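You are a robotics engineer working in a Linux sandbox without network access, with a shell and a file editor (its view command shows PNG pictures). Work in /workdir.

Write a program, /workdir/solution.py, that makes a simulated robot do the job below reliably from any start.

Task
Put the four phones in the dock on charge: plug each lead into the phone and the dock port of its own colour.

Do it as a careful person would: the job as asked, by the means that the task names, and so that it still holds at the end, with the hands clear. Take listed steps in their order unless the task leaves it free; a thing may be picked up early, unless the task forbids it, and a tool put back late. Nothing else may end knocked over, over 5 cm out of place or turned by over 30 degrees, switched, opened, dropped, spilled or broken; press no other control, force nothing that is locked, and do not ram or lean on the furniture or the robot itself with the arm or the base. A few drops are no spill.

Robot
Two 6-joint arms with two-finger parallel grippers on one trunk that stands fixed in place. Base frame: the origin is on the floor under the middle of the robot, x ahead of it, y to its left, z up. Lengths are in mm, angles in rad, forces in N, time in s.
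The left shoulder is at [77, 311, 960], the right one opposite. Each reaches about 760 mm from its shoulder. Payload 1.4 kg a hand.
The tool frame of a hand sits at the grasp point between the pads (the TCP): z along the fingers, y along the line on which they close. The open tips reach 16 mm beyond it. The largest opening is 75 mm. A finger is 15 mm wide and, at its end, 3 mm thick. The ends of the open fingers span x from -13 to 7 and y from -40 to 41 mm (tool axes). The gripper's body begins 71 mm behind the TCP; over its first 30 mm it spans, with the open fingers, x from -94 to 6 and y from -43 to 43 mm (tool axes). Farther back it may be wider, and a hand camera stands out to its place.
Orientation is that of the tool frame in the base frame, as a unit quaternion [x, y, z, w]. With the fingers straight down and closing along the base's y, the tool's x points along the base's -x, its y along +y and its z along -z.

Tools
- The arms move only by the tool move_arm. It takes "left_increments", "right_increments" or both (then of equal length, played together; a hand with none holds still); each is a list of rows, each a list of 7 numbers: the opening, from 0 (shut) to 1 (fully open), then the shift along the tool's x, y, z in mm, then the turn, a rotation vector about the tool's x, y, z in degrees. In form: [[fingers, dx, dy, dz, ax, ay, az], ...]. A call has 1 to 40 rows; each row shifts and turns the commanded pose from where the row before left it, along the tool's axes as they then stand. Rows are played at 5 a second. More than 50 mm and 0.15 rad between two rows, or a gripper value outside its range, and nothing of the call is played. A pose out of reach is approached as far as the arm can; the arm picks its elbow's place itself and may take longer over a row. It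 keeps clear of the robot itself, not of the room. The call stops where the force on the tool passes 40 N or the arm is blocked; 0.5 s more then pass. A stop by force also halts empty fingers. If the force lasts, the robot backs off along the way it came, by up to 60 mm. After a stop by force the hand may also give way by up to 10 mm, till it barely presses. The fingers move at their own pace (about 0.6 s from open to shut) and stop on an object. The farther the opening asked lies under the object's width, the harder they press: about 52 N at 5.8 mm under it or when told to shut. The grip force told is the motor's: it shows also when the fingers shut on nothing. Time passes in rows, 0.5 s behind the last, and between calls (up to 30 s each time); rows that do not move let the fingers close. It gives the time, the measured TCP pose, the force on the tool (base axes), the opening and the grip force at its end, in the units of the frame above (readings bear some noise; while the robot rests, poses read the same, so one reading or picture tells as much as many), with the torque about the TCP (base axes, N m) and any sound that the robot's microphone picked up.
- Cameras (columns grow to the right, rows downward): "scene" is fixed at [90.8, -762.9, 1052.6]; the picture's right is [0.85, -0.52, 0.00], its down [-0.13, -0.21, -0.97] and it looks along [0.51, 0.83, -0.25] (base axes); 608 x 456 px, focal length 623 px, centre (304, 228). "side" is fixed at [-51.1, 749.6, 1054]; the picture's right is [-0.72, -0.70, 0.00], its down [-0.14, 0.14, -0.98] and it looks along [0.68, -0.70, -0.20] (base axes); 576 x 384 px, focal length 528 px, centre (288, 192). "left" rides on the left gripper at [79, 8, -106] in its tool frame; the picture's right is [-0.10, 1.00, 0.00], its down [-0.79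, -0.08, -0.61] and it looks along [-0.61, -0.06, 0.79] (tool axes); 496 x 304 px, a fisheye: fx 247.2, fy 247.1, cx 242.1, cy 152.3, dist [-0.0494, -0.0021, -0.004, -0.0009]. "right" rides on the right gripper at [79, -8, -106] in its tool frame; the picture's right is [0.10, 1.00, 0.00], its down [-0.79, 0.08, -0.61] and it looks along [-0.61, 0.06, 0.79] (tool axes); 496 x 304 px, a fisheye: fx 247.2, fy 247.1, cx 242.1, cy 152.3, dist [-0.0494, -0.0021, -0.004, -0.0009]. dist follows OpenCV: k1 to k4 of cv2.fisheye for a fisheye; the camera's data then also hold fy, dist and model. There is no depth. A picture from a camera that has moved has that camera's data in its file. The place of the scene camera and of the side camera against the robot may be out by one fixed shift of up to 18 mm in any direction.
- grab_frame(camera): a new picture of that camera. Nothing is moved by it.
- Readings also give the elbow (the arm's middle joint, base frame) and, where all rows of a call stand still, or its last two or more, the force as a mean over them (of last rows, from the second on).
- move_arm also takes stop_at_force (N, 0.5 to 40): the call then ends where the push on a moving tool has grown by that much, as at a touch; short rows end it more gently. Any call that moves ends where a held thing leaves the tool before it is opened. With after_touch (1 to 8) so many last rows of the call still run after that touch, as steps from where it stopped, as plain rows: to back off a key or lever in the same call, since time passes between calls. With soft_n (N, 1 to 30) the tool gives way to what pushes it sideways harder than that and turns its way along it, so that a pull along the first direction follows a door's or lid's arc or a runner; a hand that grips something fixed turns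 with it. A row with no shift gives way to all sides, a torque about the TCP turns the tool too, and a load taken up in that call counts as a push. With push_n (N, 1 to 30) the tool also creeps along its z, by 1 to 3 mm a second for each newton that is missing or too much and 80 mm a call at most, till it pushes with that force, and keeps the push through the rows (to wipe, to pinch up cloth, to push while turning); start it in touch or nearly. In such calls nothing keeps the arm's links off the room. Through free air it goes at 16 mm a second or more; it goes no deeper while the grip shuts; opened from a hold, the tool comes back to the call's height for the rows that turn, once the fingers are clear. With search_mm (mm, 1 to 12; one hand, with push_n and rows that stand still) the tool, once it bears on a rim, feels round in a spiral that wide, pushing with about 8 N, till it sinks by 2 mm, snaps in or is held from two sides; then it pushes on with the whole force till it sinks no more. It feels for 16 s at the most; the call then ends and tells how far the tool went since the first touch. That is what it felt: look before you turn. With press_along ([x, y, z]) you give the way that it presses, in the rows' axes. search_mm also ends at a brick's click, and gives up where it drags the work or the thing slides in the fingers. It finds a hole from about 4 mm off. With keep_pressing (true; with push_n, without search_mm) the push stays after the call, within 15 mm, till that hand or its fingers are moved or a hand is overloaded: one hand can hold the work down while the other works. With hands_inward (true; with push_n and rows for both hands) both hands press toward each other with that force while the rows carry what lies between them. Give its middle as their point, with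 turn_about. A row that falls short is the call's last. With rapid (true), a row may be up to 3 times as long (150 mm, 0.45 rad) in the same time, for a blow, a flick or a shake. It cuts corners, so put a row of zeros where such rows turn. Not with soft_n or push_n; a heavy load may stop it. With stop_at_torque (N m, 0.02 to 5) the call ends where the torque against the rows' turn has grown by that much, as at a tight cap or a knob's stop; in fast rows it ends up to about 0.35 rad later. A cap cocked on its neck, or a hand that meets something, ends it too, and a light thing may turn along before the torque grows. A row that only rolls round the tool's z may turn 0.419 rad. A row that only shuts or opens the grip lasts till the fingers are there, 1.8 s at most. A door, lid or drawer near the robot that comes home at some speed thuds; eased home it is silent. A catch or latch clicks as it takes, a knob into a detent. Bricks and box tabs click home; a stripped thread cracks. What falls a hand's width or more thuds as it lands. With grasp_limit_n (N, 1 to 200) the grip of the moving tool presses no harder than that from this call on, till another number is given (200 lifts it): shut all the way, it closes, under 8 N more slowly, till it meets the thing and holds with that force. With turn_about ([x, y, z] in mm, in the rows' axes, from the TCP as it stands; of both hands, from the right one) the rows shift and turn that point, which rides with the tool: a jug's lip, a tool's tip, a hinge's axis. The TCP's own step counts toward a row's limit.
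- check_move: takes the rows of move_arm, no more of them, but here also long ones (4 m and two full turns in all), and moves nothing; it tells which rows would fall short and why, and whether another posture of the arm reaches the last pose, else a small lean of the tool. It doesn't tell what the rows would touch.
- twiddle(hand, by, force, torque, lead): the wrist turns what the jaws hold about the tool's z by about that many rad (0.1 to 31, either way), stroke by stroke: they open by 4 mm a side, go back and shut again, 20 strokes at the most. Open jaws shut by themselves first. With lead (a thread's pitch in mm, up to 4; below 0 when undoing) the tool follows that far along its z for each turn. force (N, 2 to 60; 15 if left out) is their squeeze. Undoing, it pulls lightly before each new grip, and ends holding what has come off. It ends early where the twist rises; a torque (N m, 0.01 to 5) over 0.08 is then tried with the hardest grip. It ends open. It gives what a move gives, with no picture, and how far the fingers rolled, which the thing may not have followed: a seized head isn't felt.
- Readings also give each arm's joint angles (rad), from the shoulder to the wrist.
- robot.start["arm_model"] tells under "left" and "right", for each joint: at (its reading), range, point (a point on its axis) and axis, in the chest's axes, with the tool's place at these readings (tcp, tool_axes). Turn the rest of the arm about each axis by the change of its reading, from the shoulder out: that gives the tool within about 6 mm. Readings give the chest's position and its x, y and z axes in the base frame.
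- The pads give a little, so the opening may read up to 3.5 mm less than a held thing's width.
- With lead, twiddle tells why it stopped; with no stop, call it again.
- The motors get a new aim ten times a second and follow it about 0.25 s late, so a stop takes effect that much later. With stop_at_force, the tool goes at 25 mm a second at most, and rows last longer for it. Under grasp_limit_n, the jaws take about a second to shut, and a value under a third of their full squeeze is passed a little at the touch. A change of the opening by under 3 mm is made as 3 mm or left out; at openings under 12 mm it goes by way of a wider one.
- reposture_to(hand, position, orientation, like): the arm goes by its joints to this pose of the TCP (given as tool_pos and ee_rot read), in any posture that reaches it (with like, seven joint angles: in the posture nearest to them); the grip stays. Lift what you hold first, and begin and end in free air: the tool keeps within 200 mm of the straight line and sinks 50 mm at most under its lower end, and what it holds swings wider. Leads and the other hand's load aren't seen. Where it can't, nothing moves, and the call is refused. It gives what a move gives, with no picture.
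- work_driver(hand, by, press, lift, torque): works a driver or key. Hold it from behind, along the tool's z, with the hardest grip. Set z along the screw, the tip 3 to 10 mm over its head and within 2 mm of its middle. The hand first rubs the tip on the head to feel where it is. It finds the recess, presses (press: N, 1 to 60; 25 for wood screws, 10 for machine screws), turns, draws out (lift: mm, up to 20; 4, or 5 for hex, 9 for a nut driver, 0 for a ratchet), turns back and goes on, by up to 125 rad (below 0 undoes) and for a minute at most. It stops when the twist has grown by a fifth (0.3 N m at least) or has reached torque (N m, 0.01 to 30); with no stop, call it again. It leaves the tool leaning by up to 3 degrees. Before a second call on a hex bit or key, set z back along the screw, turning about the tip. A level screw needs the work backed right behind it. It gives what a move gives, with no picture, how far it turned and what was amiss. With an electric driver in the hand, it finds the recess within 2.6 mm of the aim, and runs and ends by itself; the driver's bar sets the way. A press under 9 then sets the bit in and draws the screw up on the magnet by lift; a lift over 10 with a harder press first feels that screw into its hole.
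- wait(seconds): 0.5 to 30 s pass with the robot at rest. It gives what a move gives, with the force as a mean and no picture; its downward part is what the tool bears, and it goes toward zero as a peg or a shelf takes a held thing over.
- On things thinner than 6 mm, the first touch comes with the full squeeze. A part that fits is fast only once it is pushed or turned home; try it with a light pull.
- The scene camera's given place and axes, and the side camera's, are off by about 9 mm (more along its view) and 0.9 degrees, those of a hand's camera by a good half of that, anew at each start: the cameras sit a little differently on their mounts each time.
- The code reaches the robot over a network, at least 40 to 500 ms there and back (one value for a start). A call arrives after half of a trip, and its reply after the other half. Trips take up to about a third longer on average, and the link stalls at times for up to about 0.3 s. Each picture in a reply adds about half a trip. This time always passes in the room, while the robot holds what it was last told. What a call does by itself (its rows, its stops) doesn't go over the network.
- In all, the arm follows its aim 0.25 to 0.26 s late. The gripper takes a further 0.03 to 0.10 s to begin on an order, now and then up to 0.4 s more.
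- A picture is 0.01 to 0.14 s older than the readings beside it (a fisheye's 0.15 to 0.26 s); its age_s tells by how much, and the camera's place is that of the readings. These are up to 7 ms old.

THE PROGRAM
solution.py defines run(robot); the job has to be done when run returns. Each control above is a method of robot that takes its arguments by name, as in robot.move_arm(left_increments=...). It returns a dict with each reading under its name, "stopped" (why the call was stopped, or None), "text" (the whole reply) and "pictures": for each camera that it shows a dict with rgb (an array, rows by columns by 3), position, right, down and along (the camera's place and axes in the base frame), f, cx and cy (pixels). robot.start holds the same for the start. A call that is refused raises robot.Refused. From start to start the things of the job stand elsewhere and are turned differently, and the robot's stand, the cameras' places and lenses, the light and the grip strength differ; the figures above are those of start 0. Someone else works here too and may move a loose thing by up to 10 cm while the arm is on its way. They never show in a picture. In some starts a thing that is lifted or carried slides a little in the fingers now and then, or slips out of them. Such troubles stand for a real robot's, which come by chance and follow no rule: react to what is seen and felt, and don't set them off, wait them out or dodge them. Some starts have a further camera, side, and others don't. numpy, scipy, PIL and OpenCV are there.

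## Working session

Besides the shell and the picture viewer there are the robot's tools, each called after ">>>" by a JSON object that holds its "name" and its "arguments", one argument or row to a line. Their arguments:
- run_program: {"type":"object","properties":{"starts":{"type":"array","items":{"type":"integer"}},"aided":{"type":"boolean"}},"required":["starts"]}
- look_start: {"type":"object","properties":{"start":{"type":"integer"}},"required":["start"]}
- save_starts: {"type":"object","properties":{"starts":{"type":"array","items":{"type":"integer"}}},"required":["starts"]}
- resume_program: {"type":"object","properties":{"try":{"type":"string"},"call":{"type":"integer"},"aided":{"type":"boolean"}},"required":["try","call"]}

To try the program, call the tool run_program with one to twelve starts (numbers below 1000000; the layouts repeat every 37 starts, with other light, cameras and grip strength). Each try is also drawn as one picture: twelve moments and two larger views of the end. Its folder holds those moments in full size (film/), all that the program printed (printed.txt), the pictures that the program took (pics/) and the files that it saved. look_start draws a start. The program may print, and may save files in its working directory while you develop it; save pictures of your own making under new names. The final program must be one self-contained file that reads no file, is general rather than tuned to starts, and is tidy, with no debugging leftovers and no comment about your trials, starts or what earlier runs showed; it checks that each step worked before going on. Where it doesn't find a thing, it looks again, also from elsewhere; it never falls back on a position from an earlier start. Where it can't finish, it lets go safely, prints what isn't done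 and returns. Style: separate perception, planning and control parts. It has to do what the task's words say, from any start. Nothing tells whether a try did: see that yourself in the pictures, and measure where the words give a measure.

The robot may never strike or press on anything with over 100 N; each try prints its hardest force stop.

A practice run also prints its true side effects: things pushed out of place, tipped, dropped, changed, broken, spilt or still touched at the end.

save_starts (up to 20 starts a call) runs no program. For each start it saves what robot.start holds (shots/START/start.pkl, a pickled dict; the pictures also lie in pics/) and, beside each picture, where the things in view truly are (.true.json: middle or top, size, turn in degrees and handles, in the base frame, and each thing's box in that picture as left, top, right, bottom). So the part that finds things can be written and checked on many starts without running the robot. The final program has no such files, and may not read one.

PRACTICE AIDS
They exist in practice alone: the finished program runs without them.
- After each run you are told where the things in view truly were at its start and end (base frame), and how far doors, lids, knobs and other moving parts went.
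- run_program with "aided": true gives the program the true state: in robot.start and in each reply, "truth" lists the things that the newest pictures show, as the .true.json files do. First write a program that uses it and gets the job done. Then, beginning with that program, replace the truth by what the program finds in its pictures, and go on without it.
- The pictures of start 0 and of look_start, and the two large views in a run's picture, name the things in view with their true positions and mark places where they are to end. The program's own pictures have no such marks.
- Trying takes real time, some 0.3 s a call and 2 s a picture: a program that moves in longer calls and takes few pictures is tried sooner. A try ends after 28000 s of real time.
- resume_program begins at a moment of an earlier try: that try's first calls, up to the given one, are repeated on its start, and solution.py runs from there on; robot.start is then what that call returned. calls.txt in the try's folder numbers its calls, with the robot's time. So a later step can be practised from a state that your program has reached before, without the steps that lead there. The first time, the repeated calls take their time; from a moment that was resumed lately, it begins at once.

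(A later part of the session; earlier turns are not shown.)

```bash
cd /workdir; cat src/e_control.py
```

```text
# ======================================================================================
# Control
# ======================================================================================

HOLD_FORCE = 25.0
# Force and pitch of the pushes on a plug, one after another; the last ones rock a plug that jams.
PUSHES = ((4, 0), (10, 0), (14, 0), (17, 0), (20, 0), (22, 0), (20, 4), (20, -4), (22, 8), (22, -8), (24, 0))
# A tip that has not gone on into its port at this force stands on the rim.
ENTRY_FORCE = 17
AIM_OFFSETS = ((0, -0.3), (0, -1.0), (0, 1.5), (0, -2.4), (1.5, -0.3), (-1.5, -0.3))
# A hand that touches the bench lies about this much higher than the camera makes it.
TOUCH_HEIGHT = 1.0


class Arm:
    """One arm with its gripper and camera, moved by true hand poses in the dock frame."""

    def __init__(self, robot, side, dock):
        self.robot, self.side, self.dock = robot, side, dock
        self.sign = 1 if side == "left" else -1
        self.chain = Chain(robot.start, side)
        self.calibration = Calibration(self.chain, level(0, 0, BENCH_HEIGHT))
        self.partner = self.sighting = self.load = self.braced = None
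        self.opening = FULL_OPENING
        self.note(robot.start)
        self.command = self.read
        self.mount = self.given_mount = invert(self.read) @ Picture(robot.start["pictures"][side]).read_pose

    def note(self, reply):
        tool = frame(Rotation.from_quat(reply[self.side + "_ee_rot"]).as_matrix(), reply[self.side + "_tool_pos"])
        self.read = tool @ frame(origin=TIP_CORNER)
        self.angles = self.chain.inverse(self.read, np.array(reply[self.side + "_joint angles"])[Chain.JOINTS])[0]
        self.width = reply[self.side + "_gripper_width"]
        self.force = np.array(reply[self.side + "_force"])
        self.heard_snap = "snap" in reply["text"]

    @property
    def hand(self):
        return self.calibration.hand(self.angles)

    @property
    def shoulder(self):
        return carry(invert(self.calibration.dock), self.chain.points[0])

    @property
    def camera(self):
        return self.hand @ self.mount

    def reading_for(self, hand):
        return self.chain.forward(self.calibration.angles(hand, self.angles)[0])[0]

    def rows_through(self, readings, speed=None):
        """Rows that ease from pose to pose; without a speed, one long row for each."""
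        rows, to_tool, angles = [], frame(origin=-TIP_CORNER), self.chain.inverse(self.command, self.angles)[0]
        for start, end in zip([self.command] + readings, readings):
            move = untwist(invert(start @ to_tool) @ end @ to_tool)
            before, angles = angles, self.chain.inverse(end, angles)[0]
            length = max(np.linalg.norm(move[:3]), 6 * np.linalg.norm(move[3:]), 300 * np.abs(angles - before).max())
            count = 1 + int(8 * length / speed) if speed else 1
            shift = move[:3]
            for share in np.diff(-np.cos(np.linspace(0, np.pi, count + 1)) / 2):
                rows.append([self.opening / FULL_OPENING, *(share * shift).tolist(), *(share * move[3:]).tolist()])
                shift = shift @ twist([0, 0, 0, *share * move[3:]])[:3, :3]
        return rows

    def play(self, readings, speed=60, rest=2):
        """Send the arm through poses as its motors read them, then let it come to rest."""
        rows = self.rows_through(readings, speed) + [[self.opening / FULL_OPENING] + [0.0] * 6] * rest
        for first in range(0, len(rows), 40):
            before = self.read
            reply = self.robot.move_arm(**{self.side + "_increments": rows[first:first + 40]})
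            self.note(reply)
            moved = untwist(invert(before) @ self.read)
            self.calibration.travel(np.linalg.norm(moved[:3]) + 3 * np.linalg.norm(moved[3:]))
            if reply["stopped"]:
                self.partner.note(reply)
                self.partner.command = self.partner.read
            if reply["stopped"] or "out of reach" in reply["text"]:
                self.command = self.read
                raise Trouble(f"the {self.side} arm was held up")
        if readings:
            self.command = readings[-1]

    def move(self, *hands, speed=100):
        """Go through poses in free air; part of the lag that is left is allowed for from then on."""
        self.play([self.reading_for(hand) for hand in hands], speed, rest=4)
        self.command = shifted(self.command, (self.read[:3, 3] - self.command[:3, 3]) / 2)

    def rise(self):
        """Lift a low hand straight up, leaning it otherwise on the way if the arm needs that."""
        if self.hand[2, 3] < TRAVEL_HEIGHT - 10:
            tops = [at_height(self.hand, TRAVEL_HEIGHT) @ twist([0, 0, 0, 0, turn, 0]) for turn in (0, 10, -10, 20, -20)]
            self.move(next((top for top in tops if self.can_reach(top)), tops[0]), speed=230)

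    def fly(self, hand, opening):
        """Go up, across and down to a pose; the fingers open wide only well above the things."""
        if opening > self.opening + 10:
            self.rise()
        self.opening = opening
        self.move(*route(self.hand, hand), speed=230)

    def spans(self, hand):
        """Whether the joints get to a pose with the elbow still bent and none at its end."""
        angles, miss = self.calibration.angles(hand, self.angles)
        return miss < 0.5 and angles[2] > 0.3 and np.abs(angles[:, None] - self.chain.limits).min() > 0.06

    def can_reach(self, *hands):
        """Whether the arm gets through these poses without meeting the robot itself."""
        if not all(self.spans(hand) for hand in hands):
            return False
        rows = self.rows_through([self.reading_for(hand) for hand in hands])
        return "fall short" not in self.robot.check_move(**{self.side + "_increments": rows})["text"]

    def fly_near(self, hand):
        """Go with open fingers to a high pose, or as near to it as the arm gets with ease."""
        self.rise()
        easy = (self.shoulder + (330, -self.sign * 40, 0) - hand[:3, 3]) * (1, 1, 0)
        for share, lean in sorted(itertools.product(np.arange(0, 1, 0.08), range(0, 31, 3)), key=lambda way: way[0] + way[1] / 40):
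            nearer = shifted(hand, share * easy) @ twist([0, 0, 0, 0, -lean, 0])
            if self.spans(shifted(nearer, (20, 0, 0))) and self.can_reach(*route(self.hand, nearer)):
                return self.fly(nearer, FULL_OPENING)
        raise Trouble(f"the {self.side} arm has no way to go")

    def brace(self):
        """Before bearing on something, note the command and by how much the joints trail it."""
        self.braced = self.command, self.chain.inverse(self.command, self.angles)[0] - self.angles

    def press(self, hand, force, point=(0, 0, 0)):
        """Bear with a force at a point of the hand, which is to have this pose under it.

        The joints are springs: each is aimed on by its unloaded lag and by its share of the load.
        """
        force = self.calibration.dock[:3, :3] @ force
        load = self.chain.forward(self.angles)[1].T @ np.r_[force, np.cross(self.read[:3, :3] @ point, force)]
        aim = self.calibration.angles(hand, self.angles)[0] + self.braced[1] + load / Chain.STIFFNESS
        self.play([self.chain.forward(aim)[0]])

    def ease_off(self, shift):
        """If the arm bears on something, take it back to where it was braced, and on by a shift."""
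        if self.braced:
            command, self.braced = self.braced[0], None
            self.calibration.loosen_dock(1.5)
            self.play([shifted(command, self.calibration.dock[:3, :3] @ shift)], speed=50)

    def set_opening(self, opening):
        self.opening, self.load = opening, None
        self.play([], rest=3)

    def settle(self, hand, point=(0, 0, 0), tolerance=(1.0, 1.0, 1.0), tries=5):
        """Work off the joints' lag until a point of the hand is where this pose puts it."""
        for _ in range(tries):
            miss = carry(hand, point) - carry(self.hand, point)
            if np.all(np.abs(miss) < tolerance) and np.linalg.norm(untwist(invert(hand) @ self.hand)[3:]) < 1.2:
                return True
            self.play([self.reading_for(hand) @ invert(self.read) @ self.command], rest=1)
        return False

    def photograph(self):
        picture = Picture(self.robot.grab_frame(camera=self.side)["pictures"][self.side])
        picture.hide_fingers(invert(self.mount), self.width)
        if self.load is not None:
            picture.hide(carry(invert(self.mount), self.load))
        return picture

    def look(self, play=0.5):
        """Take a picture; if it shows the dock, learn from it where the hand is."""
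        self.calibration.loosen(play)
        picture, hand = self.photograph(), self.hand
        self.sighting = fit_dock(picture, hand, self.mount, self.calibration.doubt(self.angles),
                                 self.dock.paints, self.dock.plug_boxes())
        if self.sighting:
            self.calibration.absorb(self.angles, hand @ twist(self.sighting.values), self.sighting.information)
        return picture


def locate_dock(arm):
    """Find the dock and where the camera sits on the hand, and calibrate the arm on both."""
    pictures = []
    for x, y, z, yaw, tilt in ((330, 90, 200, 0, 15), (330, -20, 220, 0, 20), (380, 120, 200, -10, 25), (300, 200, 240, -15, 10)):
        arm.calibration = Calibration(arm.chain, level(0, 0, BENCH_HEIGHT))
        arm.fly_near(hand_pose((x, arm.sign * y, z), arm.sign * yaw, tilt))
        found = search_dock(arm.photograph(), arm.read @ arm.mount)
        if found is None:
            continue
        arm.calibration = Calibration(arm.chain, found[0])
        mount = None
        while mount is None and len(pictures) < 6:
            arm.fly_near(hand_pose((20 - 15 * len(pictures), arm.sign * (300 + 20 * len(pictures)), 130), 0, 0))
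            pictures.append(arm.photograph())
            mount = find_camera_mount(pictures, arm.given_mount)
        if mount is None:
            break
        arm.mount, arm.dock.paints = mount, found[1]
        sightings = 0
        for x, y, z, yaw, tilt in ((-30, 100, 150, 0, 5), (-20, 30, 130, 0, 15), (-10, 60, 105, 20, 25), (-15, 190, 105, -25, 10)):
            arm.fly_near(hand_pose((x, arm.sign * y, z), arm.sign * yaw, tilt))
            arm.look()
            sightings += arm.sighting is not None
        if sightings >= 3 and arm.sighting:
            return
        pictures = pictures[-1:]
    raise Trouble(f"the {arm.side} camera did not find the dock")


def park(arm):
    """Take the load off the hand, lift it straight up and take it aside."""
    arm.ease_off(2 * X_AXIS)
    aside = hand_pose((20, arm.sign * 300, 150), 0, 5)
    if apart(arm.hand, aside) > 20:
        arm.fly_near(aside)


def touch_bench(arm, hand):
    """Lower the fingertips from a little above this pose till they stand lightly on the bench."""
    above = shifted(hand, 6 * Z_AXIS)
    arm.move(above, speed=60)
    arm.settle(above)
    lag, free = invert(arm.read) @ arm.command, arm.force[2]
    for height in np.arange(2.0, -15, -2.0):
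        before = arm.hand[2, 3]
        arm.play([arm.reading_for(shifted(hand, height * Z_AXIS)) @ lag], rest=1)
        behind, sunk, push = arm.hand[2, 3] - height, before - arm.hand[2, 3], arm.force[2] - free
        if (behind > 2.6 and sunk < 1.2) or (behind > 1 and push > 10):
            if push > 8:
                arm.play([arm.reading_for(at_height(hand, arm.hand[2, 3] - 0.5)) @ lag], rest=1)
            return
    raise Trouble("the fingers did not meet the bench")


def pick_up(arm, grip, paint):
    """Take a lying plug from just above it. Returns its pose in the hand."""
    shape, pose = grip.plug.shape, grip.plug.pose
    hand = level(*carry(pose, -2.5 * X_AXIS) - pose[:3, 3]) @ grip.hand
    for tries_left in (2, 1, 0):
        touch_bench(arm, hand)
        picture = arm.look()
        pose = at_height(pose, arm.hand[2, 3] - TOUCH_HEIGHT + shape.height / 2)
        refined = refine_plug(picture, arm.camera, shape, paint, pose)
        if refined is not None:
            pose = refined
        elif paint_shown(picture, arm.camera, shape, paint, pose) < 0.5:
            raise Trouble("the plug is not between the fingers")
        hand = hand_at(at_height(grip_site(pose, shape), 0), grip.tilt)
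        miss = carry(invert(grip_site(pose, shape)), arm.hand[:3, 3])
        if (abs(miss[0]) < 2 and abs(miss[1]) < 3) or not tries_left:
            break
        arm.move(at_height(arm.hand, 6), speed=60)
    flat = invert(arm.hand) @ level(*arm.hand[:3, 3], heading(arm.hand))
    held = flat @ level(shape.length - 4 - miss[0], 0, shape.height / 2 - TOUCH_HEIGHT)
    close_on(arm, shape, held)
    return held


def close_on(arm, shape, held):
    """Shut the fingers on a plug; open them again unless they feel its width."""
    opening = arm.opening
    arm.set_opening(0)
    width = arm.width
    if abs(width - (shape.width - 1.2)) > 1.8:
        arm.set_opening(opening)
        raise Trouble(f"the grip closed to {width:.1f} mm on the {shape.name} plug")
    arm.load = plug_hull(shape, held)


def put_down(arm, way):
    """Set down what the fingers hold at the end of a way, and lift them clear of it."""
    try:
        arm.move(*way[:-1], at_height(way[-1], 8))
        touch_bench(arm, way[-1])
    finally:
        arm.set_opening(arm.width + 10)
        arm.move(at_height(arm.hand, HOVER_HEIGHT))


def pull_cord(arm, site, length, paint):
    """Pinch a cord and draw it along the bench towards the robot."""
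    arm.fly(hand_at(at_height(site, HOVER_HEIGHT), CORD_TILT), CORD_OPENING)
    site = BenchMap(arm.look(), arm.camera, arm.dock.boxes(), site[:3, 3], 50).cord_near(paint, site)
    if site is None:
        raise Trouble("the cord is not where it was")
    hand = hand_at(site, CORD_TILT)
    touch_bench(arm, hand)
    arm.set_opening(0)
    put_down(arm, [shifted(hand, (x, 0, z)) for x, z in ((0, CORD_HEIGHT), (-length, CORD_HEIGHT), (-length, 0))])


def check_hold(arm, shape):
    if arm.width < shape.width - 4:
        raise Trouble("the plug slipped out of the fingers")


def sight_dock(arm):
    """A picture that shows the dock where it is expected."""
    for play in (0.5, 2.0):
        picture = arm.look(play)
        if arm.sighting:
            return picture
    raise Trouble("the dock is not where it was")


def examine_plug(arm, shape, paint, held, port):
    """The pose that a plug has in the hand now, after it was taken as held."""
    check_hold(arm, shape)
    now = find_held_plug(arm.look(), arm.mount, shape, paint, held)
    if now is None:
        raise Trouble("the plug does not show between the fingers")
    if np.linalg.norm(untwist(invert(held) @ now)[3:]) > 15 or not can_plug_in(arm, shape, now, port):
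        raise Trouble("the plug has tipped in the fingers")
    arm.load = plug_hull(shape, now)
    return now


def hold_dock(arm, port_y):
    """Press the dock down with shut fingers, so that it stays put while a plug is pushed in."""
    hand = next((pose for pose in hold_poses(arm, port_y) if arm.can_reach(*route(arm.hand, pose))), None)
    if hand is None:
        raise Trouble("the other hand cannot reach the dock to hold it")
    above = shifted(hand, 16 * Z_AXIS)
    arm.fly(above, 0)
    arm.look()
    arm.settle(above, tolerance=(3, 1, 3))
    arm.brace()
    for share in (0, 0.5, 1):
        arm.press(at_height(hand, min(RAIL_TOP, arm.hand[2, 3])), -share * HOLD_FORCE * Z_AXIS)
    if arm.force[2] < HOLD_FORCE / 3:
        raise Trouble("the holding hand does not bear on the dock")


def line_up(arm, shape, held, aim):
    """Bring the tip of the held plug onto the axis of a port, then just before it."""
    gap = max(5.0, -carry(arm.hand @ held, shape.tip * X_AXIS)[0])
    arm.move(*(before_port(aim, shape, distance) @ invert(held) for distance in (gap, 5.0)), speed=60)
    sight_dock(arm)
    goal = before_port(aim, shape, 2.0) @ invert(held)
    for _ in range(6):
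        arm.settle(goal, carry(held, shape.tip * X_AXIS), (1.0, 0.4, 0.4), tries=3)
        check_hold(arm, shape)
        sight_dock(arm)
        miss = untwist(invert(aim) @ arm.hand @ held @ level(shape.tip + 2.0, 0, 0))
        if np.all(np.abs(miss) < (1.5, 0.6, 0.7, 1.5, 1.5, 1.5)):
            break


def push_in(arm, shape, held, aim):
    """Push a plug along its port with growing force till it snaps home, then take the force off.

    Returns whether its tip went into the port.
    """
    tip = carry(held, shape.tip * X_AXIS)
    calibration = copy.deepcopy(arm.calibration)
    depths = [carry(invert(aim) @ arm.hand, tip)[0]]
    entered = depths[0] > 1
    arm.brace()
    with contextlib.suppress(Trouble):
        for force, pitch in PUSHES:
            ahead = np.clip(depths[-1] + 1, 0, shape.tip)
            arm.press(aim @ twist([0, 0, 0, 0, pitch, 0]) @ level(ahead - shape.tip, 0, 0) @ invert(held), force * X_AXIS, tip)
            if arm.heard_snap:
                break
            arm.look(1.5)
            if arm.sighting:
                depths.append(carry(invert(aim) @ arm.hand, tip)[0])
                entered |= depths[-1] > min(max(depths[1], 0) + 1.2, 4)
                if force >= ENTRY_FORCE and not entered:
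                    break
    if arm.heard_snap:
        entered, depths[1:] = True, [shape.tip]
    arm.calibration = calibration
    # The joints' friction leaves the fingers a little high when the load comes off.
    arm.ease_off((depths[-1] - depths[0] if entered else -1, 0, -2))
    return entered


def insert(arm, shape, paint, held, port):
    """Plug the held plug in, trying again a little aside where it meets the rim."""
    plain_view = arm.hand
    for y, z in AIM_OFFSETS:
        aim = shifted(port, (0, y, z))
        now = examine_plug(arm, shape, paint, held, port)
        line_up(arm, shape, now, aim)
        if push_in(arm, shape, now, aim):
            return
        arm.move(before_port(aim, shape, 5) @ invert(now), plain_view, speed=60)
        arm.settle(plain_view, tolerance=(3, 5, 3), tries=2)
    raise Trouble("the plug would not go in")


def grasp_in_port(arm, shape, pose):
    """Take hold of a plug that stands part way in its port. Returns its pose in the hand."""
    held = holding(shape, GRIP_TILTS[shape][-1])
    hand = pose @ invert(held)
    for height in (60, 14):
        arm.fly(shifted(hand, height * Z_AXIS), shape.width + 8)
        arm.look()
    sight_dock(arm)
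    arm.move(hand, speed=60)
    arm.settle(hand)
    close_on(arm, shape, held)
    return held
```

```bash
cd /workdir; cat src/f_job.py
```

```text
# ======================================================================================
# The job
# ======================================================================================

SLOT_ORDER = (1, 0, 2, 3)
ROUNDS, TRIES_A_ROUND = 3, 6
HOME_TOLERANCE = 2.0


class Job:
    """Each arm plugs in the leads on its side while the other holds the dock."""

    def __init__(self, robot):
        self.dock = Dock()
        self.left, self.right = Arm(robot, "left", self.dock), Arm(robot, "right", self.dock)
        self.left.partner, self.right.partner = self.right, self.left
        self.plugged = set()

    def arms_for(self, slot):
        return (self.left, self.right) if DOCK_PORTS_Y[slot] > 0 else (self.right, self.left)

    def loose(self, slot):
        return [shape for shape in (WIDE, SLIM) if (slot, shape) not in self.plugged]

    def get_ready(self):
        self.right.fly_near(hand_pose((330, -400, 230), 0, 10))
        self.find_dock()

    def find_dock(self):
        for arm in (self.left, self.right):
            locate_dock(arm)
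            park(arm)

    def look_for_lead(self, arm, slot, known, target=None):
        """Bring what is known of a lead's lying plugs up to date; target is the one under the hand."""
        picture, paint = arm.look(), self.dock.paints[slot]
        middle, radius = (target.pose[:3, 3], 70) if target else (arm.camera[:3, 3] + 100 * X_AXIS, 220)
        seen = find_plugs(picture, arm.camera, BenchMap(picture, arm.camera, self.dock.boxes(), middle, radius), paint)
        for shape, plug in list(known.items()):
            if any(apart(plug.pose, other.pose) < 12 for other in seen.values()):
                del known[shape]
            elif plug is target and paint_shown(picture, arm.camera, shape, paint, plug.pose) < 0.5:
                del known[shape]
            elif plug is target:
                seen.pop(shape, None)
        known.update(seen)

    def best_grip(self, arm, slot, known, fussy):
        """The plug next to the dock goes first: the other then trails clear of the dock's corner."""
        plugs = sorted((known[shape] for shape in self.loose(slot) if shape in known), key=lambda plug: abs(plug.pose[1, 3]))
        self.dock.occupied -= {(slot, plug.shape) for plug in plugs}
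        ways = [(plug, port_pose(slot, plug.shape)) for plug in plugs]
        if len(plugs) == len(self.loose(slot)):
            ways += [(plug, None) for plug in plugs]
        return next(filter(None, (plan_grip(arm, plug, self.dock.paints[slot], port, fussy) for plug, port in ways)), None)

    def approach_plug(self, arm, slot, fussy):
        """Find a loose plug of a lead and hover over it. Returns the grip, or None, and the plugs seen."""
        loose, known = set(self.loose(slot)), {}
        for pose in survey_poses(arm.sign, DOCK_PORTS_Y[slot], len(loose) == 1):
            arm.fly_near(pose)
            self.look_for_lead(arm, slot, known)
            for _ in range(4):
                grip = self.best_grip(arm, slot, known, fussy)
                if grip is None:
                    break
                if apart(arm.hand, shifted(grip.hand, HOVER_HEIGHT * Z_AXIS)) < 12 and arm.opening < grip.opening + 1:
                    return grip, known
                arm.fly(shifted(grip.hand, HOVER_HEIGHT * Z_AXIS), grip.opening)
                self.look_for_lead(arm, slot, known, grip.plug)
            if loose <= set(known):
                break
        return None, known

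    def draw_nearer(self, arm, slot, known):
        """Draw a lead that lies out of reach nearer by its cord. Returns whether there was a way to."""
        for plug in known.values() if len(self.loose(slot)) == 2 else ():
            pull = plan_pull(arm, plug, self.dock.paints[slot])
            if pull:
                pull_cord(arm, *pull, self.dock.paints[slot])
                return True
        return False

    def let_go_in_port(self, slot, shape):
        arm, helper = self.arms_for(slot)
        self.dock.occupied.add((slot, shape))
        arm.set_opening(shape.width + 8)
        park(helper)
        arm.move(shifted(arm.hand, HOVER_HEIGHT * Z_AXIS), speed=60)

    def plug_in(self, slot, shape, held):
        arm, helper = self.arms_for(slot)
        port = port_pose(slot, shape)
        try:
            arm.move(*plan_carry(arm, shape, held, port))
            check_hold(arm, shape)
            hold_dock(helper, port[1, 3])
            insert(arm, shape, self.dock.paints[slot], held, port)
        except Trouble:
            if arm.width > 2:
                put_down(arm, plan_rest(arm, shape, held, port))
            raise
        self.let_go_in_port(slot, shape)

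    def push_home(self, slot, shape, out):
        """Push a plug home that stands out of its port by this much."""
        arm, helper = self.arms_for(slot)
        port = port_pose(slot, shape)
        hold_dock(helper, port[1, 3])
        try:
            push_in(arm, shape, grasp_in_port(arm, shape, shifted(port, -out * X_AXIS)), port)
        finally:
            self.let_go_in_port(slot, shape)

    def stand_out(self, slot, shape):
        """Look how far a plug stands out of its port; None if it is not seen in the port."""
        arm, port = self.arms_for(slot)[0], port_pose(slot, shape)
        outs = []
        for pose in port_views(arm.sign, port[1, 3]):
            arm.fly_near(pose)
            picture = arm.look()
            if arm.sighting:
                out = find_seated_plug(picture, invert(arm.sighting.pose), shape, self.dock.paints[slot], port)
                outs += [] if out is None else [out]
            if outs and min(outs) < HOME_TOLERANCE:
                break
        return min(outs, default=None)

    def verify(self, slot, shape):
        """See whether a plug is home, and push it home if it stands out."""
        self.plugged.discard((slot, shape))
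        out = self.stand_out(slot, shape)
        if out is not None and out >= HOME_TOLERANCE:
            self.push_home(slot, shape, out)
            out = self.stand_out(slot, shape)
        if out is not None and out < HOME_TOLERANCE:
            self.plugged.add((slot, shape))

    def recover(self):
        """Bring both hands clear, and find the dock anew if it has moved."""
        for arm in (self.left, self.right):
            park(arm)
        self.left.fly_near(hand_pose((-30, 100, 150), 0, 5))
        dock = self.left.calibration.dock
        self.left.look(2.0)
        park(self.left)
        if self.left.sighting is None or apart(dock, self.left.calibration.dock) > 5:
            self.find_dock()

    @contextlib.contextmanager
    def attempt(self, slot):
        """Tell of a step on a lead that goes wrong, and get ready to go on."""
        try:
            yield
        except Trouble as trouble:
            print(f"The {COLOURS[self.dock.paints[slot]]} lead: {trouble}.")
            self.recover()

    def connect(self, slot, fussy):
        """Plug in both ends of a lead, as far as that can be done now."""
        arm, helper = self.arms_for(slot)
        park(helper)
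        for _ in range(TRIES_A_ROUND):
            if not self.loose(slot):
                return
            with self.attempt(slot):
                grip, known = self.approach_plug(arm, slot, fussy)
                if grip is None:
                    if self.draw_nearer(arm, slot, known):
                        continue
                    return
                shape, held = grip.plug.shape, pick_up(arm, grip, self.dock.paints[slot])
                if grip.tilt in GRIP_TILTS[shape]:
                    self.plug_in(slot, shape, held)
                    self.verify(slot, shape)
                else:
                    put_down(arm, plan_rest(arm, shape, held, port_pose(slot, shape)))

    def work(self):
        self.get_ready()
        for round_number in range(ROUNDS):
            for slot in SLOT_ORDER:
                if self.loose(slot):
                    self.connect(slot, fussy=round_number < ROUNDS - 1)
            for slot, shape in sorted(self.dock.occupied):
                with self.attempt(slot):
                    park(self.arms_for(slot)[1])
                    self.verify(slot, shape)
            if len(self.plugged) == 8:
                return

    def finish(self):
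        """Take the hands clear and tell what is left undone."""
        for arm in (self.left, self.right):
            with contextlib.suppress(Trouble):
                park(arm)
        for slot in range(4):
            lead = f"the {COLOURS[self.dock.paints[slot]]} lead" if self.dock.paints else f"lead {slot + 1}"
            for shape in self.loose(slot):
                print(f"Not done: the {shape.name} plug of {lead} is not in its port.")


def run(robot):
    job = Job(robot)
    try:
        job.work()
    except Trouble as trouble:
        print(f"Giving up: {trouble}.")
    job.finish()
```

```bash
cd /workdir; sed -n 236,258p src/b_perception.py; cat dev/harness.py dev/stub_main.py dev/build.sh dev/ed.py dev/log.sh dev/full.sh dev/shots.py dev/lay.py; ls runs | tail -30; nproc
```

```text
        marks += [(x, phone_y + y, DOCK_TOP, slot, -0.7) for x in (22, 110) for y in (-16, 16)]
    return np.array(marks, float)


def score_dock_poses(picture, poses, blur):
    """For each pose of the dock in the camera, how well each slot shows each colour."""
    marks = dock_marks()
    points = np.einsum("kij,nj->kni", poses[:, :3, :3], marks[:, :3]) + poses[:, None, :3, 3]
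    shown = picture.sample(cv2.GaussianBlur(picture.likeness, (0, 0), blur), picture.project(points))
    return (shown * marks[:, 4, None].astype(np.float32)).reshape(len(poses), 4, -1, 4).sum(axis=2)


def search_dock(picture, camera):
    """Search the bench for the dock. Returns its pose in camera's frame of reference and the
    colours of its slots from left to right, or None."""
    orders = np.array(list(itertools.permutations(range(4))))
    to_camera = invert(camera)
    best, spans = np.array([470.0, 0.0, BENCH_HEIGHT, 0.0]), ((220, 7), (330, 7), (0, 1), (24, 6))
    for blur in (3.0, 1.5, 0.8):
        grid = best + np.array(list(itertools.product(*(np.arange(-s, s + 0.1, step) for s, step in spans))))
        turns = Rotation.from_rotvec(np.outer(grid[:, 3], Z_AXIS), degrees=True).as_matrix()
        poses = np.tile(np.eye(4), (len(grid), 1, 1))
        poses[:, :3, :3], poses[:, :3, 3] = turns, grid[:, :3]
"""dev only: wraps the robot and the program's steps to log them"""
import sys,pickle,time,traceback,functools
sys.path.insert(0,'/workdir/dev')
import core
from core import *
np.set_printoptions(precision=1,suppress=True,linewidth=220)
OUT=[None]; SPY=[None]; KEEP=[True]
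def P(*a):
    if OUT[0] is None: OUT[0]=open('out.txt','w')
    print(*a,file=OUT[0],flush=True)
class Spy:
    def __init__(s,robot):
        s.robot=robot; s.start=robot.start; s.Refused=robot.Refused; s.n=0; s.T={}; s.last=robot.start; s.upd(robot.start); s.t0=time.time(); s.pics=0; SPY[0]=s
    def upd(s,r):
        for t in r.get('truth',[]): s.T[t['name']]=t
    def __getattr__(s,name):
        f=getattr(s.robot,name)
        def g(**k):
            r=f(**k); s.n+=1; s.upd(r)
            if 'left_tool_pos' in r: s.last=r
            if r.get('stopped') or 'out of reach' in r['text'] and name=='move_arm': P('   !!',s.n,r.get('stopped'),[l for l in r['text'].split('\n') if 'reach' in l])
            if name=='check_move' and 'fall short' in r['text']: P('      check',s.n,r['text'][:160].replace('\n',' '))
            if name=='move_arm':
                for l in r['text'].split('\n'):
                    if 'sound' in l or 'heard' in l: P('      ',s.n,l[:120])
            return r
        return g
    def show(s,name):
        t=s.T.get(name); d=s.T.get('charging dock')
        if not t or not d: return None
        D=level(*d['centre'][:2],720,d['yaw']+90)@level(-72,0,0)
        return carry(invert(D),t['centre']).round(0),round((t.get('yaw',0)-d['yaw']+180)%360-180),t.get('tilt')
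def dump(name,obj):
    pickle.dump(obj,open(name+'.pkl','wb'))
def keep(arm,picture,tag,**more):
    dump('%03d_%s'%(arm.robot.n,tag),dict(data=picture.data,hand=arm.hand,mount=arm.mount,width=arm.width,read=arm.read,angles=arm.angles,truth=dict(arm.robot.T),dock=arm.calibration.dock,paints=arm.dock.paints,occupied=[(s,h.name) for s,h in arm.dock.occupied],load=arm.load,doubt=arm.calibration.doubt(arm.angles),**more))
_init=Picture.__init__
def init(self,data): _init(self,data); self.data=data
Picture.__init__=init
def pose6(T): return np.r_[T[:3,3],Rotation.from_matrix(T[:3,:3]).as_euler('ZYX',degrees=True)]
def hand6(H): return np.r_[H[:3,3],Rotation.from_matrix(H[:3,:3]@np.diag([-1,1,-1])).as_euler('ZYX',degrees=True)]
def freeze(name,job,**more):
    arms=[job.left,job.right]; r=arms[0].robot
    for a in arms: a.robot=None
    pl=job.plugged
    dump(name,dict(job=job,n=r.n,**more))
    for a in arms: a.robot=r
    P('frozen',name,'at call',r.n)
def thaw(path,spy):
    d=pickle.load(open(path,'rb')); j=d['job']
    for a in (j.left,j.right): a.robot=spy
    j.plugged,j.dock.occupied=({(s,WIDE if sh==WIDE else SLIM) for s,sh in S} for S in (j.plugged,j.dock.occupied))
    spy.n=d['n']; return d
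def wrap(owner,name,after=None,before=None):
    if not hasattr(owner,name): return
    f=getattr(owner,name)
    @functools.wraps(f)
    def g(*a,**k):
        if before: before(*a,**k)
        try: r=f(*a,**k)
        except Trouble as e:
            if not getattr(e,'told',0): P(SPY[0].n,'TROUBLE in',name,e); e.told=1
            raise
        if after: after(r,*a,**k)
        return r
    setattr(owner,name,g)
N=lambda:SPY[0].n
def lead_truth(paint): return {sh.name:SPY[0].show(f'{sh.name} {COLOURS[paint]} plug') for sh in (WIDE,SLIM)}
CTX={}
def instrument():
    look=Arm.look
    def look2(a,*x,**k):
        H=a.hand; p=look(a,*x,**k); CTX['jump']=untwist(invert(H)@a.hand)
        if KEEP[0]: keep(a,p,a.side,sighted=a.sighting is not None)
        CTX['sight']=a.sighting and (a.sighting.inliers,round(float(a.sighting.share),2))
        if np.abs(CTX['jump']).max()>4 or a.sighting is None: P('     look',N(),a.side,hand6(a.hand).round(0),CTX['jump'],CTX['sight'])
        return p
    Arm.look=look2
    fp=core.fit_plug
    def fp2(*a,**k):
        r=fp(*a,**k); CTX.setdefault('fits',[]).append(r); return r
    core.fit_plug=fp2
    def clear(*a,**k): CTX['fits']=[]
    def shares(): s=[round(float(f.share),2) for f,_ in CTX['fits']]; return s if len(s)<5 else (s[0],max(s))
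    wrap(core,'locate_dock',lambda r,a:P(N(),'located',a.side,a.calibration.state[:10],untwist(invert(a.given_mount)@a.mount)[:3]))
    wrap(core,'find_plugs',lambda r,p,c,b,paint:P('  ',N(),'plugs',COLOURS[paint],[(s.name,pose6(l.pose)[:4].round(0),round(float(l.quality),2)) for s,l in r.items()]))
    wrap(core,'plan_grip',lambda r,a,pl,*x:P('  ',N(),'grip',pl.shape.name,r and (r.tilt,r.opening)))
    wrap(core,'touch_bench',lambda r,a,h:P('  ',N(),'touch',hand6(a.hand),'aim',hand6(h)[:2],a.force))
    wrap(core,'pick_up',lambda r,a,g,paint:P(N(),'picked',g.plug.shape.name,'w',a.width,untwist(invert(holding(g.plug.shape,g.tilt))@r),shares()),clear)
    def tipinfo(a,shape,held,aim): return pose6(invert(aim)@a.hand@held@level(shape.tip,0,0))
    def tr(a,shape,aim):
        slot=int(np.argmin([abs(port_pose(k,shape)[1,3]-aim[1,3]) for k in range(4)]))
        return [SPY[0].show(f'{shape.name} {COLOURS[a.dock.paints[slot]]} plug')] if SPY[0].T else []
    wrap(core,'find_held_plug',lambda r,p,m,shape,paint,held:P('  ',N(),'in hand',None if r is None else untwist(invert(held)@r)[[0,2,4]],*([SPY[0].show(f'{shape.name} {COLOURS[paint]} plug')] if SPY[0].T else [])))
    wrap(core,'plan_carry',lambda r,a,shape,held,*x:P('  ',N(),'carry',[pose6(h@held)[:3].round(0) for h in r]))
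    wrap(core,'hold_dock',lambda r,a,y:P(N(),'hold',hand6(a.hand),a.force))
    wrap(core,'line_up',lambda r,a,shape,held,aim:P('  ',N(),'lined up',tipinfo(a,shape,held,aim),CTX['sight'],a.force,*tr(a,shape,aim)))
    def prepush(a,shape,held,aim): CTX['push']=(shape,held,aim)
    def pushed(r,a,shape,held,aim): CTX['push']=None; P('  ',N(),'pushed',r,a.force,*tr(a,shape,aim))
    wrap(core,'push_in',pushed,prepush)
    def looked(r,a,*x,**k):
        if CTX.get('push'):
            shape,held,aim=CTX['push']; P('      ',N(),'tip',tipinfo(a,shape,held,aim),'F',a.force,*tr(a,shape,aim))
    wrap(Arm,'look',looked)
    for n in ('insert','examine_plug','grasp_in_port','check_hold','sight_dock','close_on'): wrap(core,n)
    wrap(core,'put_down',lambda r,a,way:P(N(),'put down',hand6(way[-1])))
    wrap(core,'plan_pull',lambda r,*a:P(N(),'plan pull',r and (pose6(r[0])[:4],r[1])))
    wrap(core,'pull_cord',lambda r,a,site,l,paint:P(N(),'pulled',*([lead_truth(paint)] if SPY[0].T else [])))
    wrap(core,'find_seated_plug',lambda r,p,c,shape,paint,port:P(N(),'seated',shape.name,COLOURS[paint],r and round(r,1),shares(),*([lead_truth(paint)] if SPY[0].T else [])),clear)
    wrap(Job,'approach_plug'); wrap(Job,'get_ready'); wrap(Job,'recover',None,lambda j:(P('-- recover'),CTX.update(push=None)))
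    wrap(Job,'connect',None,lambda j,slot,*a,**k:(P('== connect',slot,'t',round(time.time()-SPY[0].t0)),freeze('job%03d'%N(),j)))
    wrap(Job,'finish',lambda r,j:P('FINISHED',len(j.plugged),'calls',N(),'clock',SPY[0].last['clock']))
import sys; sys.path.insert(0,'/workdir/dev')
from harness import *
def run(robot):
    robot=Spy(robot); instrument()
    try: core.run(robot)
    except Exception: P(traceback.format_exc())
    P('time',time.time()-robot.t0)
#!/bin/bash
cd /workdir; cat src/[a-z]_*.py > dev/core.py
def sub(path, old, new, count=1):
    path='/workdir/'+path
    s=open(path).read()
    assert old in s, (path, old)
    open(path,'w').write(s.replace(old,new,count))
def between(path, a, b, new):
    path='/workdir/'+path
    s=open(path).read(); i=s.index(a); j=s.index(b,i) if b else len(s)
    open(path,'w').write(s[:i]+new+s[j:])
#!/bin/bash
# log.sh RUN [from to]: the short log
grep -v "look \|touch\|  tip \| grip " /workdir/runs/$1/out.txt | sed 's/array//g; s/  */ /g; s/np.float64//g' | awk -v a=${2:-0} -v b=${3:-99999} '{n=$1+0; if(n>0)c=n; if(c>=a&&c<=b)print}' | cut -c1-${W:-170}
#!/bin/bash
sed 's/array//g; s/  */ /g; s/np.float64//g' /workdir/runs/$1/out.txt | awk -v a=${2:-0} -v b=${3:-99999} '{n=$1+0; if($1=="look"||$1=="check"||$1=="!!")n=$2+0; if(n>0)c=n; if(c>=a&&c<=b)print}' | cut -c1-${W:-190}
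from dbg import *
run,out,cols,k=sys.argv[1],sys.argv[2],int(sys.argv[3]),float(sys.argv[4])
ims=[]
for n in sys.argv[5:]:
    r=run
    if ':' in n: r,n=n.split(':'); r=run.split('_start')[0]+'_start'+r
    f=sorted(glob.glob(f'/workdir/runs/{r}/[0-9]*_*t.pkl'),key=lambda f:abs(int(f.split('/')[-1].split('_')[0])-int(n)+.1))[0]
    p,d=kept(f); im=canvas(p,k); cv2.putText(im,r[4:]+' '+f.split('/')[-1][:-4],(3,16),0,.55,(0,0,255),2); ims.append(im)
cv2.imwrite('/workdir/v/'+out,grid(ims,cols))
from dbg import *
T=pickle.load(open('truths.pkl','rb')); D=pickle.load(open('docks.pkl','rb'))
for k in sorted(T):
    d=D[k]; s=f'{k:2d} dock {d[0,3]:3.0f} {d[1,3]:4.0f} {heading(d):3.0f} '
    for c in COLOURS:
        ps=[T[k].get(f'{n} {c} plug') for n in('wide','slim')]
        if None in ps: s+='|      ?          '; continue
        m=carry(invert(d),np.mean([p['centre'] for p in ps],axis=0)); s+=f'|{c[0]} {m[0]:4.0f} {m[1]:4.0f} {ps[0]["yaw"]+90-heading(d):4.0f} '
    print(s)
014_start28
014_start36
014_start4
014_start5
014_start6
015_start0
016_start4
017_start10
018_start1
018_start10
018_start3
019_start1
020_start1
020_start10
020_start3
020_start5
021_start5
022_start1
022_start17
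022_start29
022_start3
022_start32
022_start5
023_start1
023_start17
023_start29
023_start3
023_start32
023_start5
024_start29
2
```

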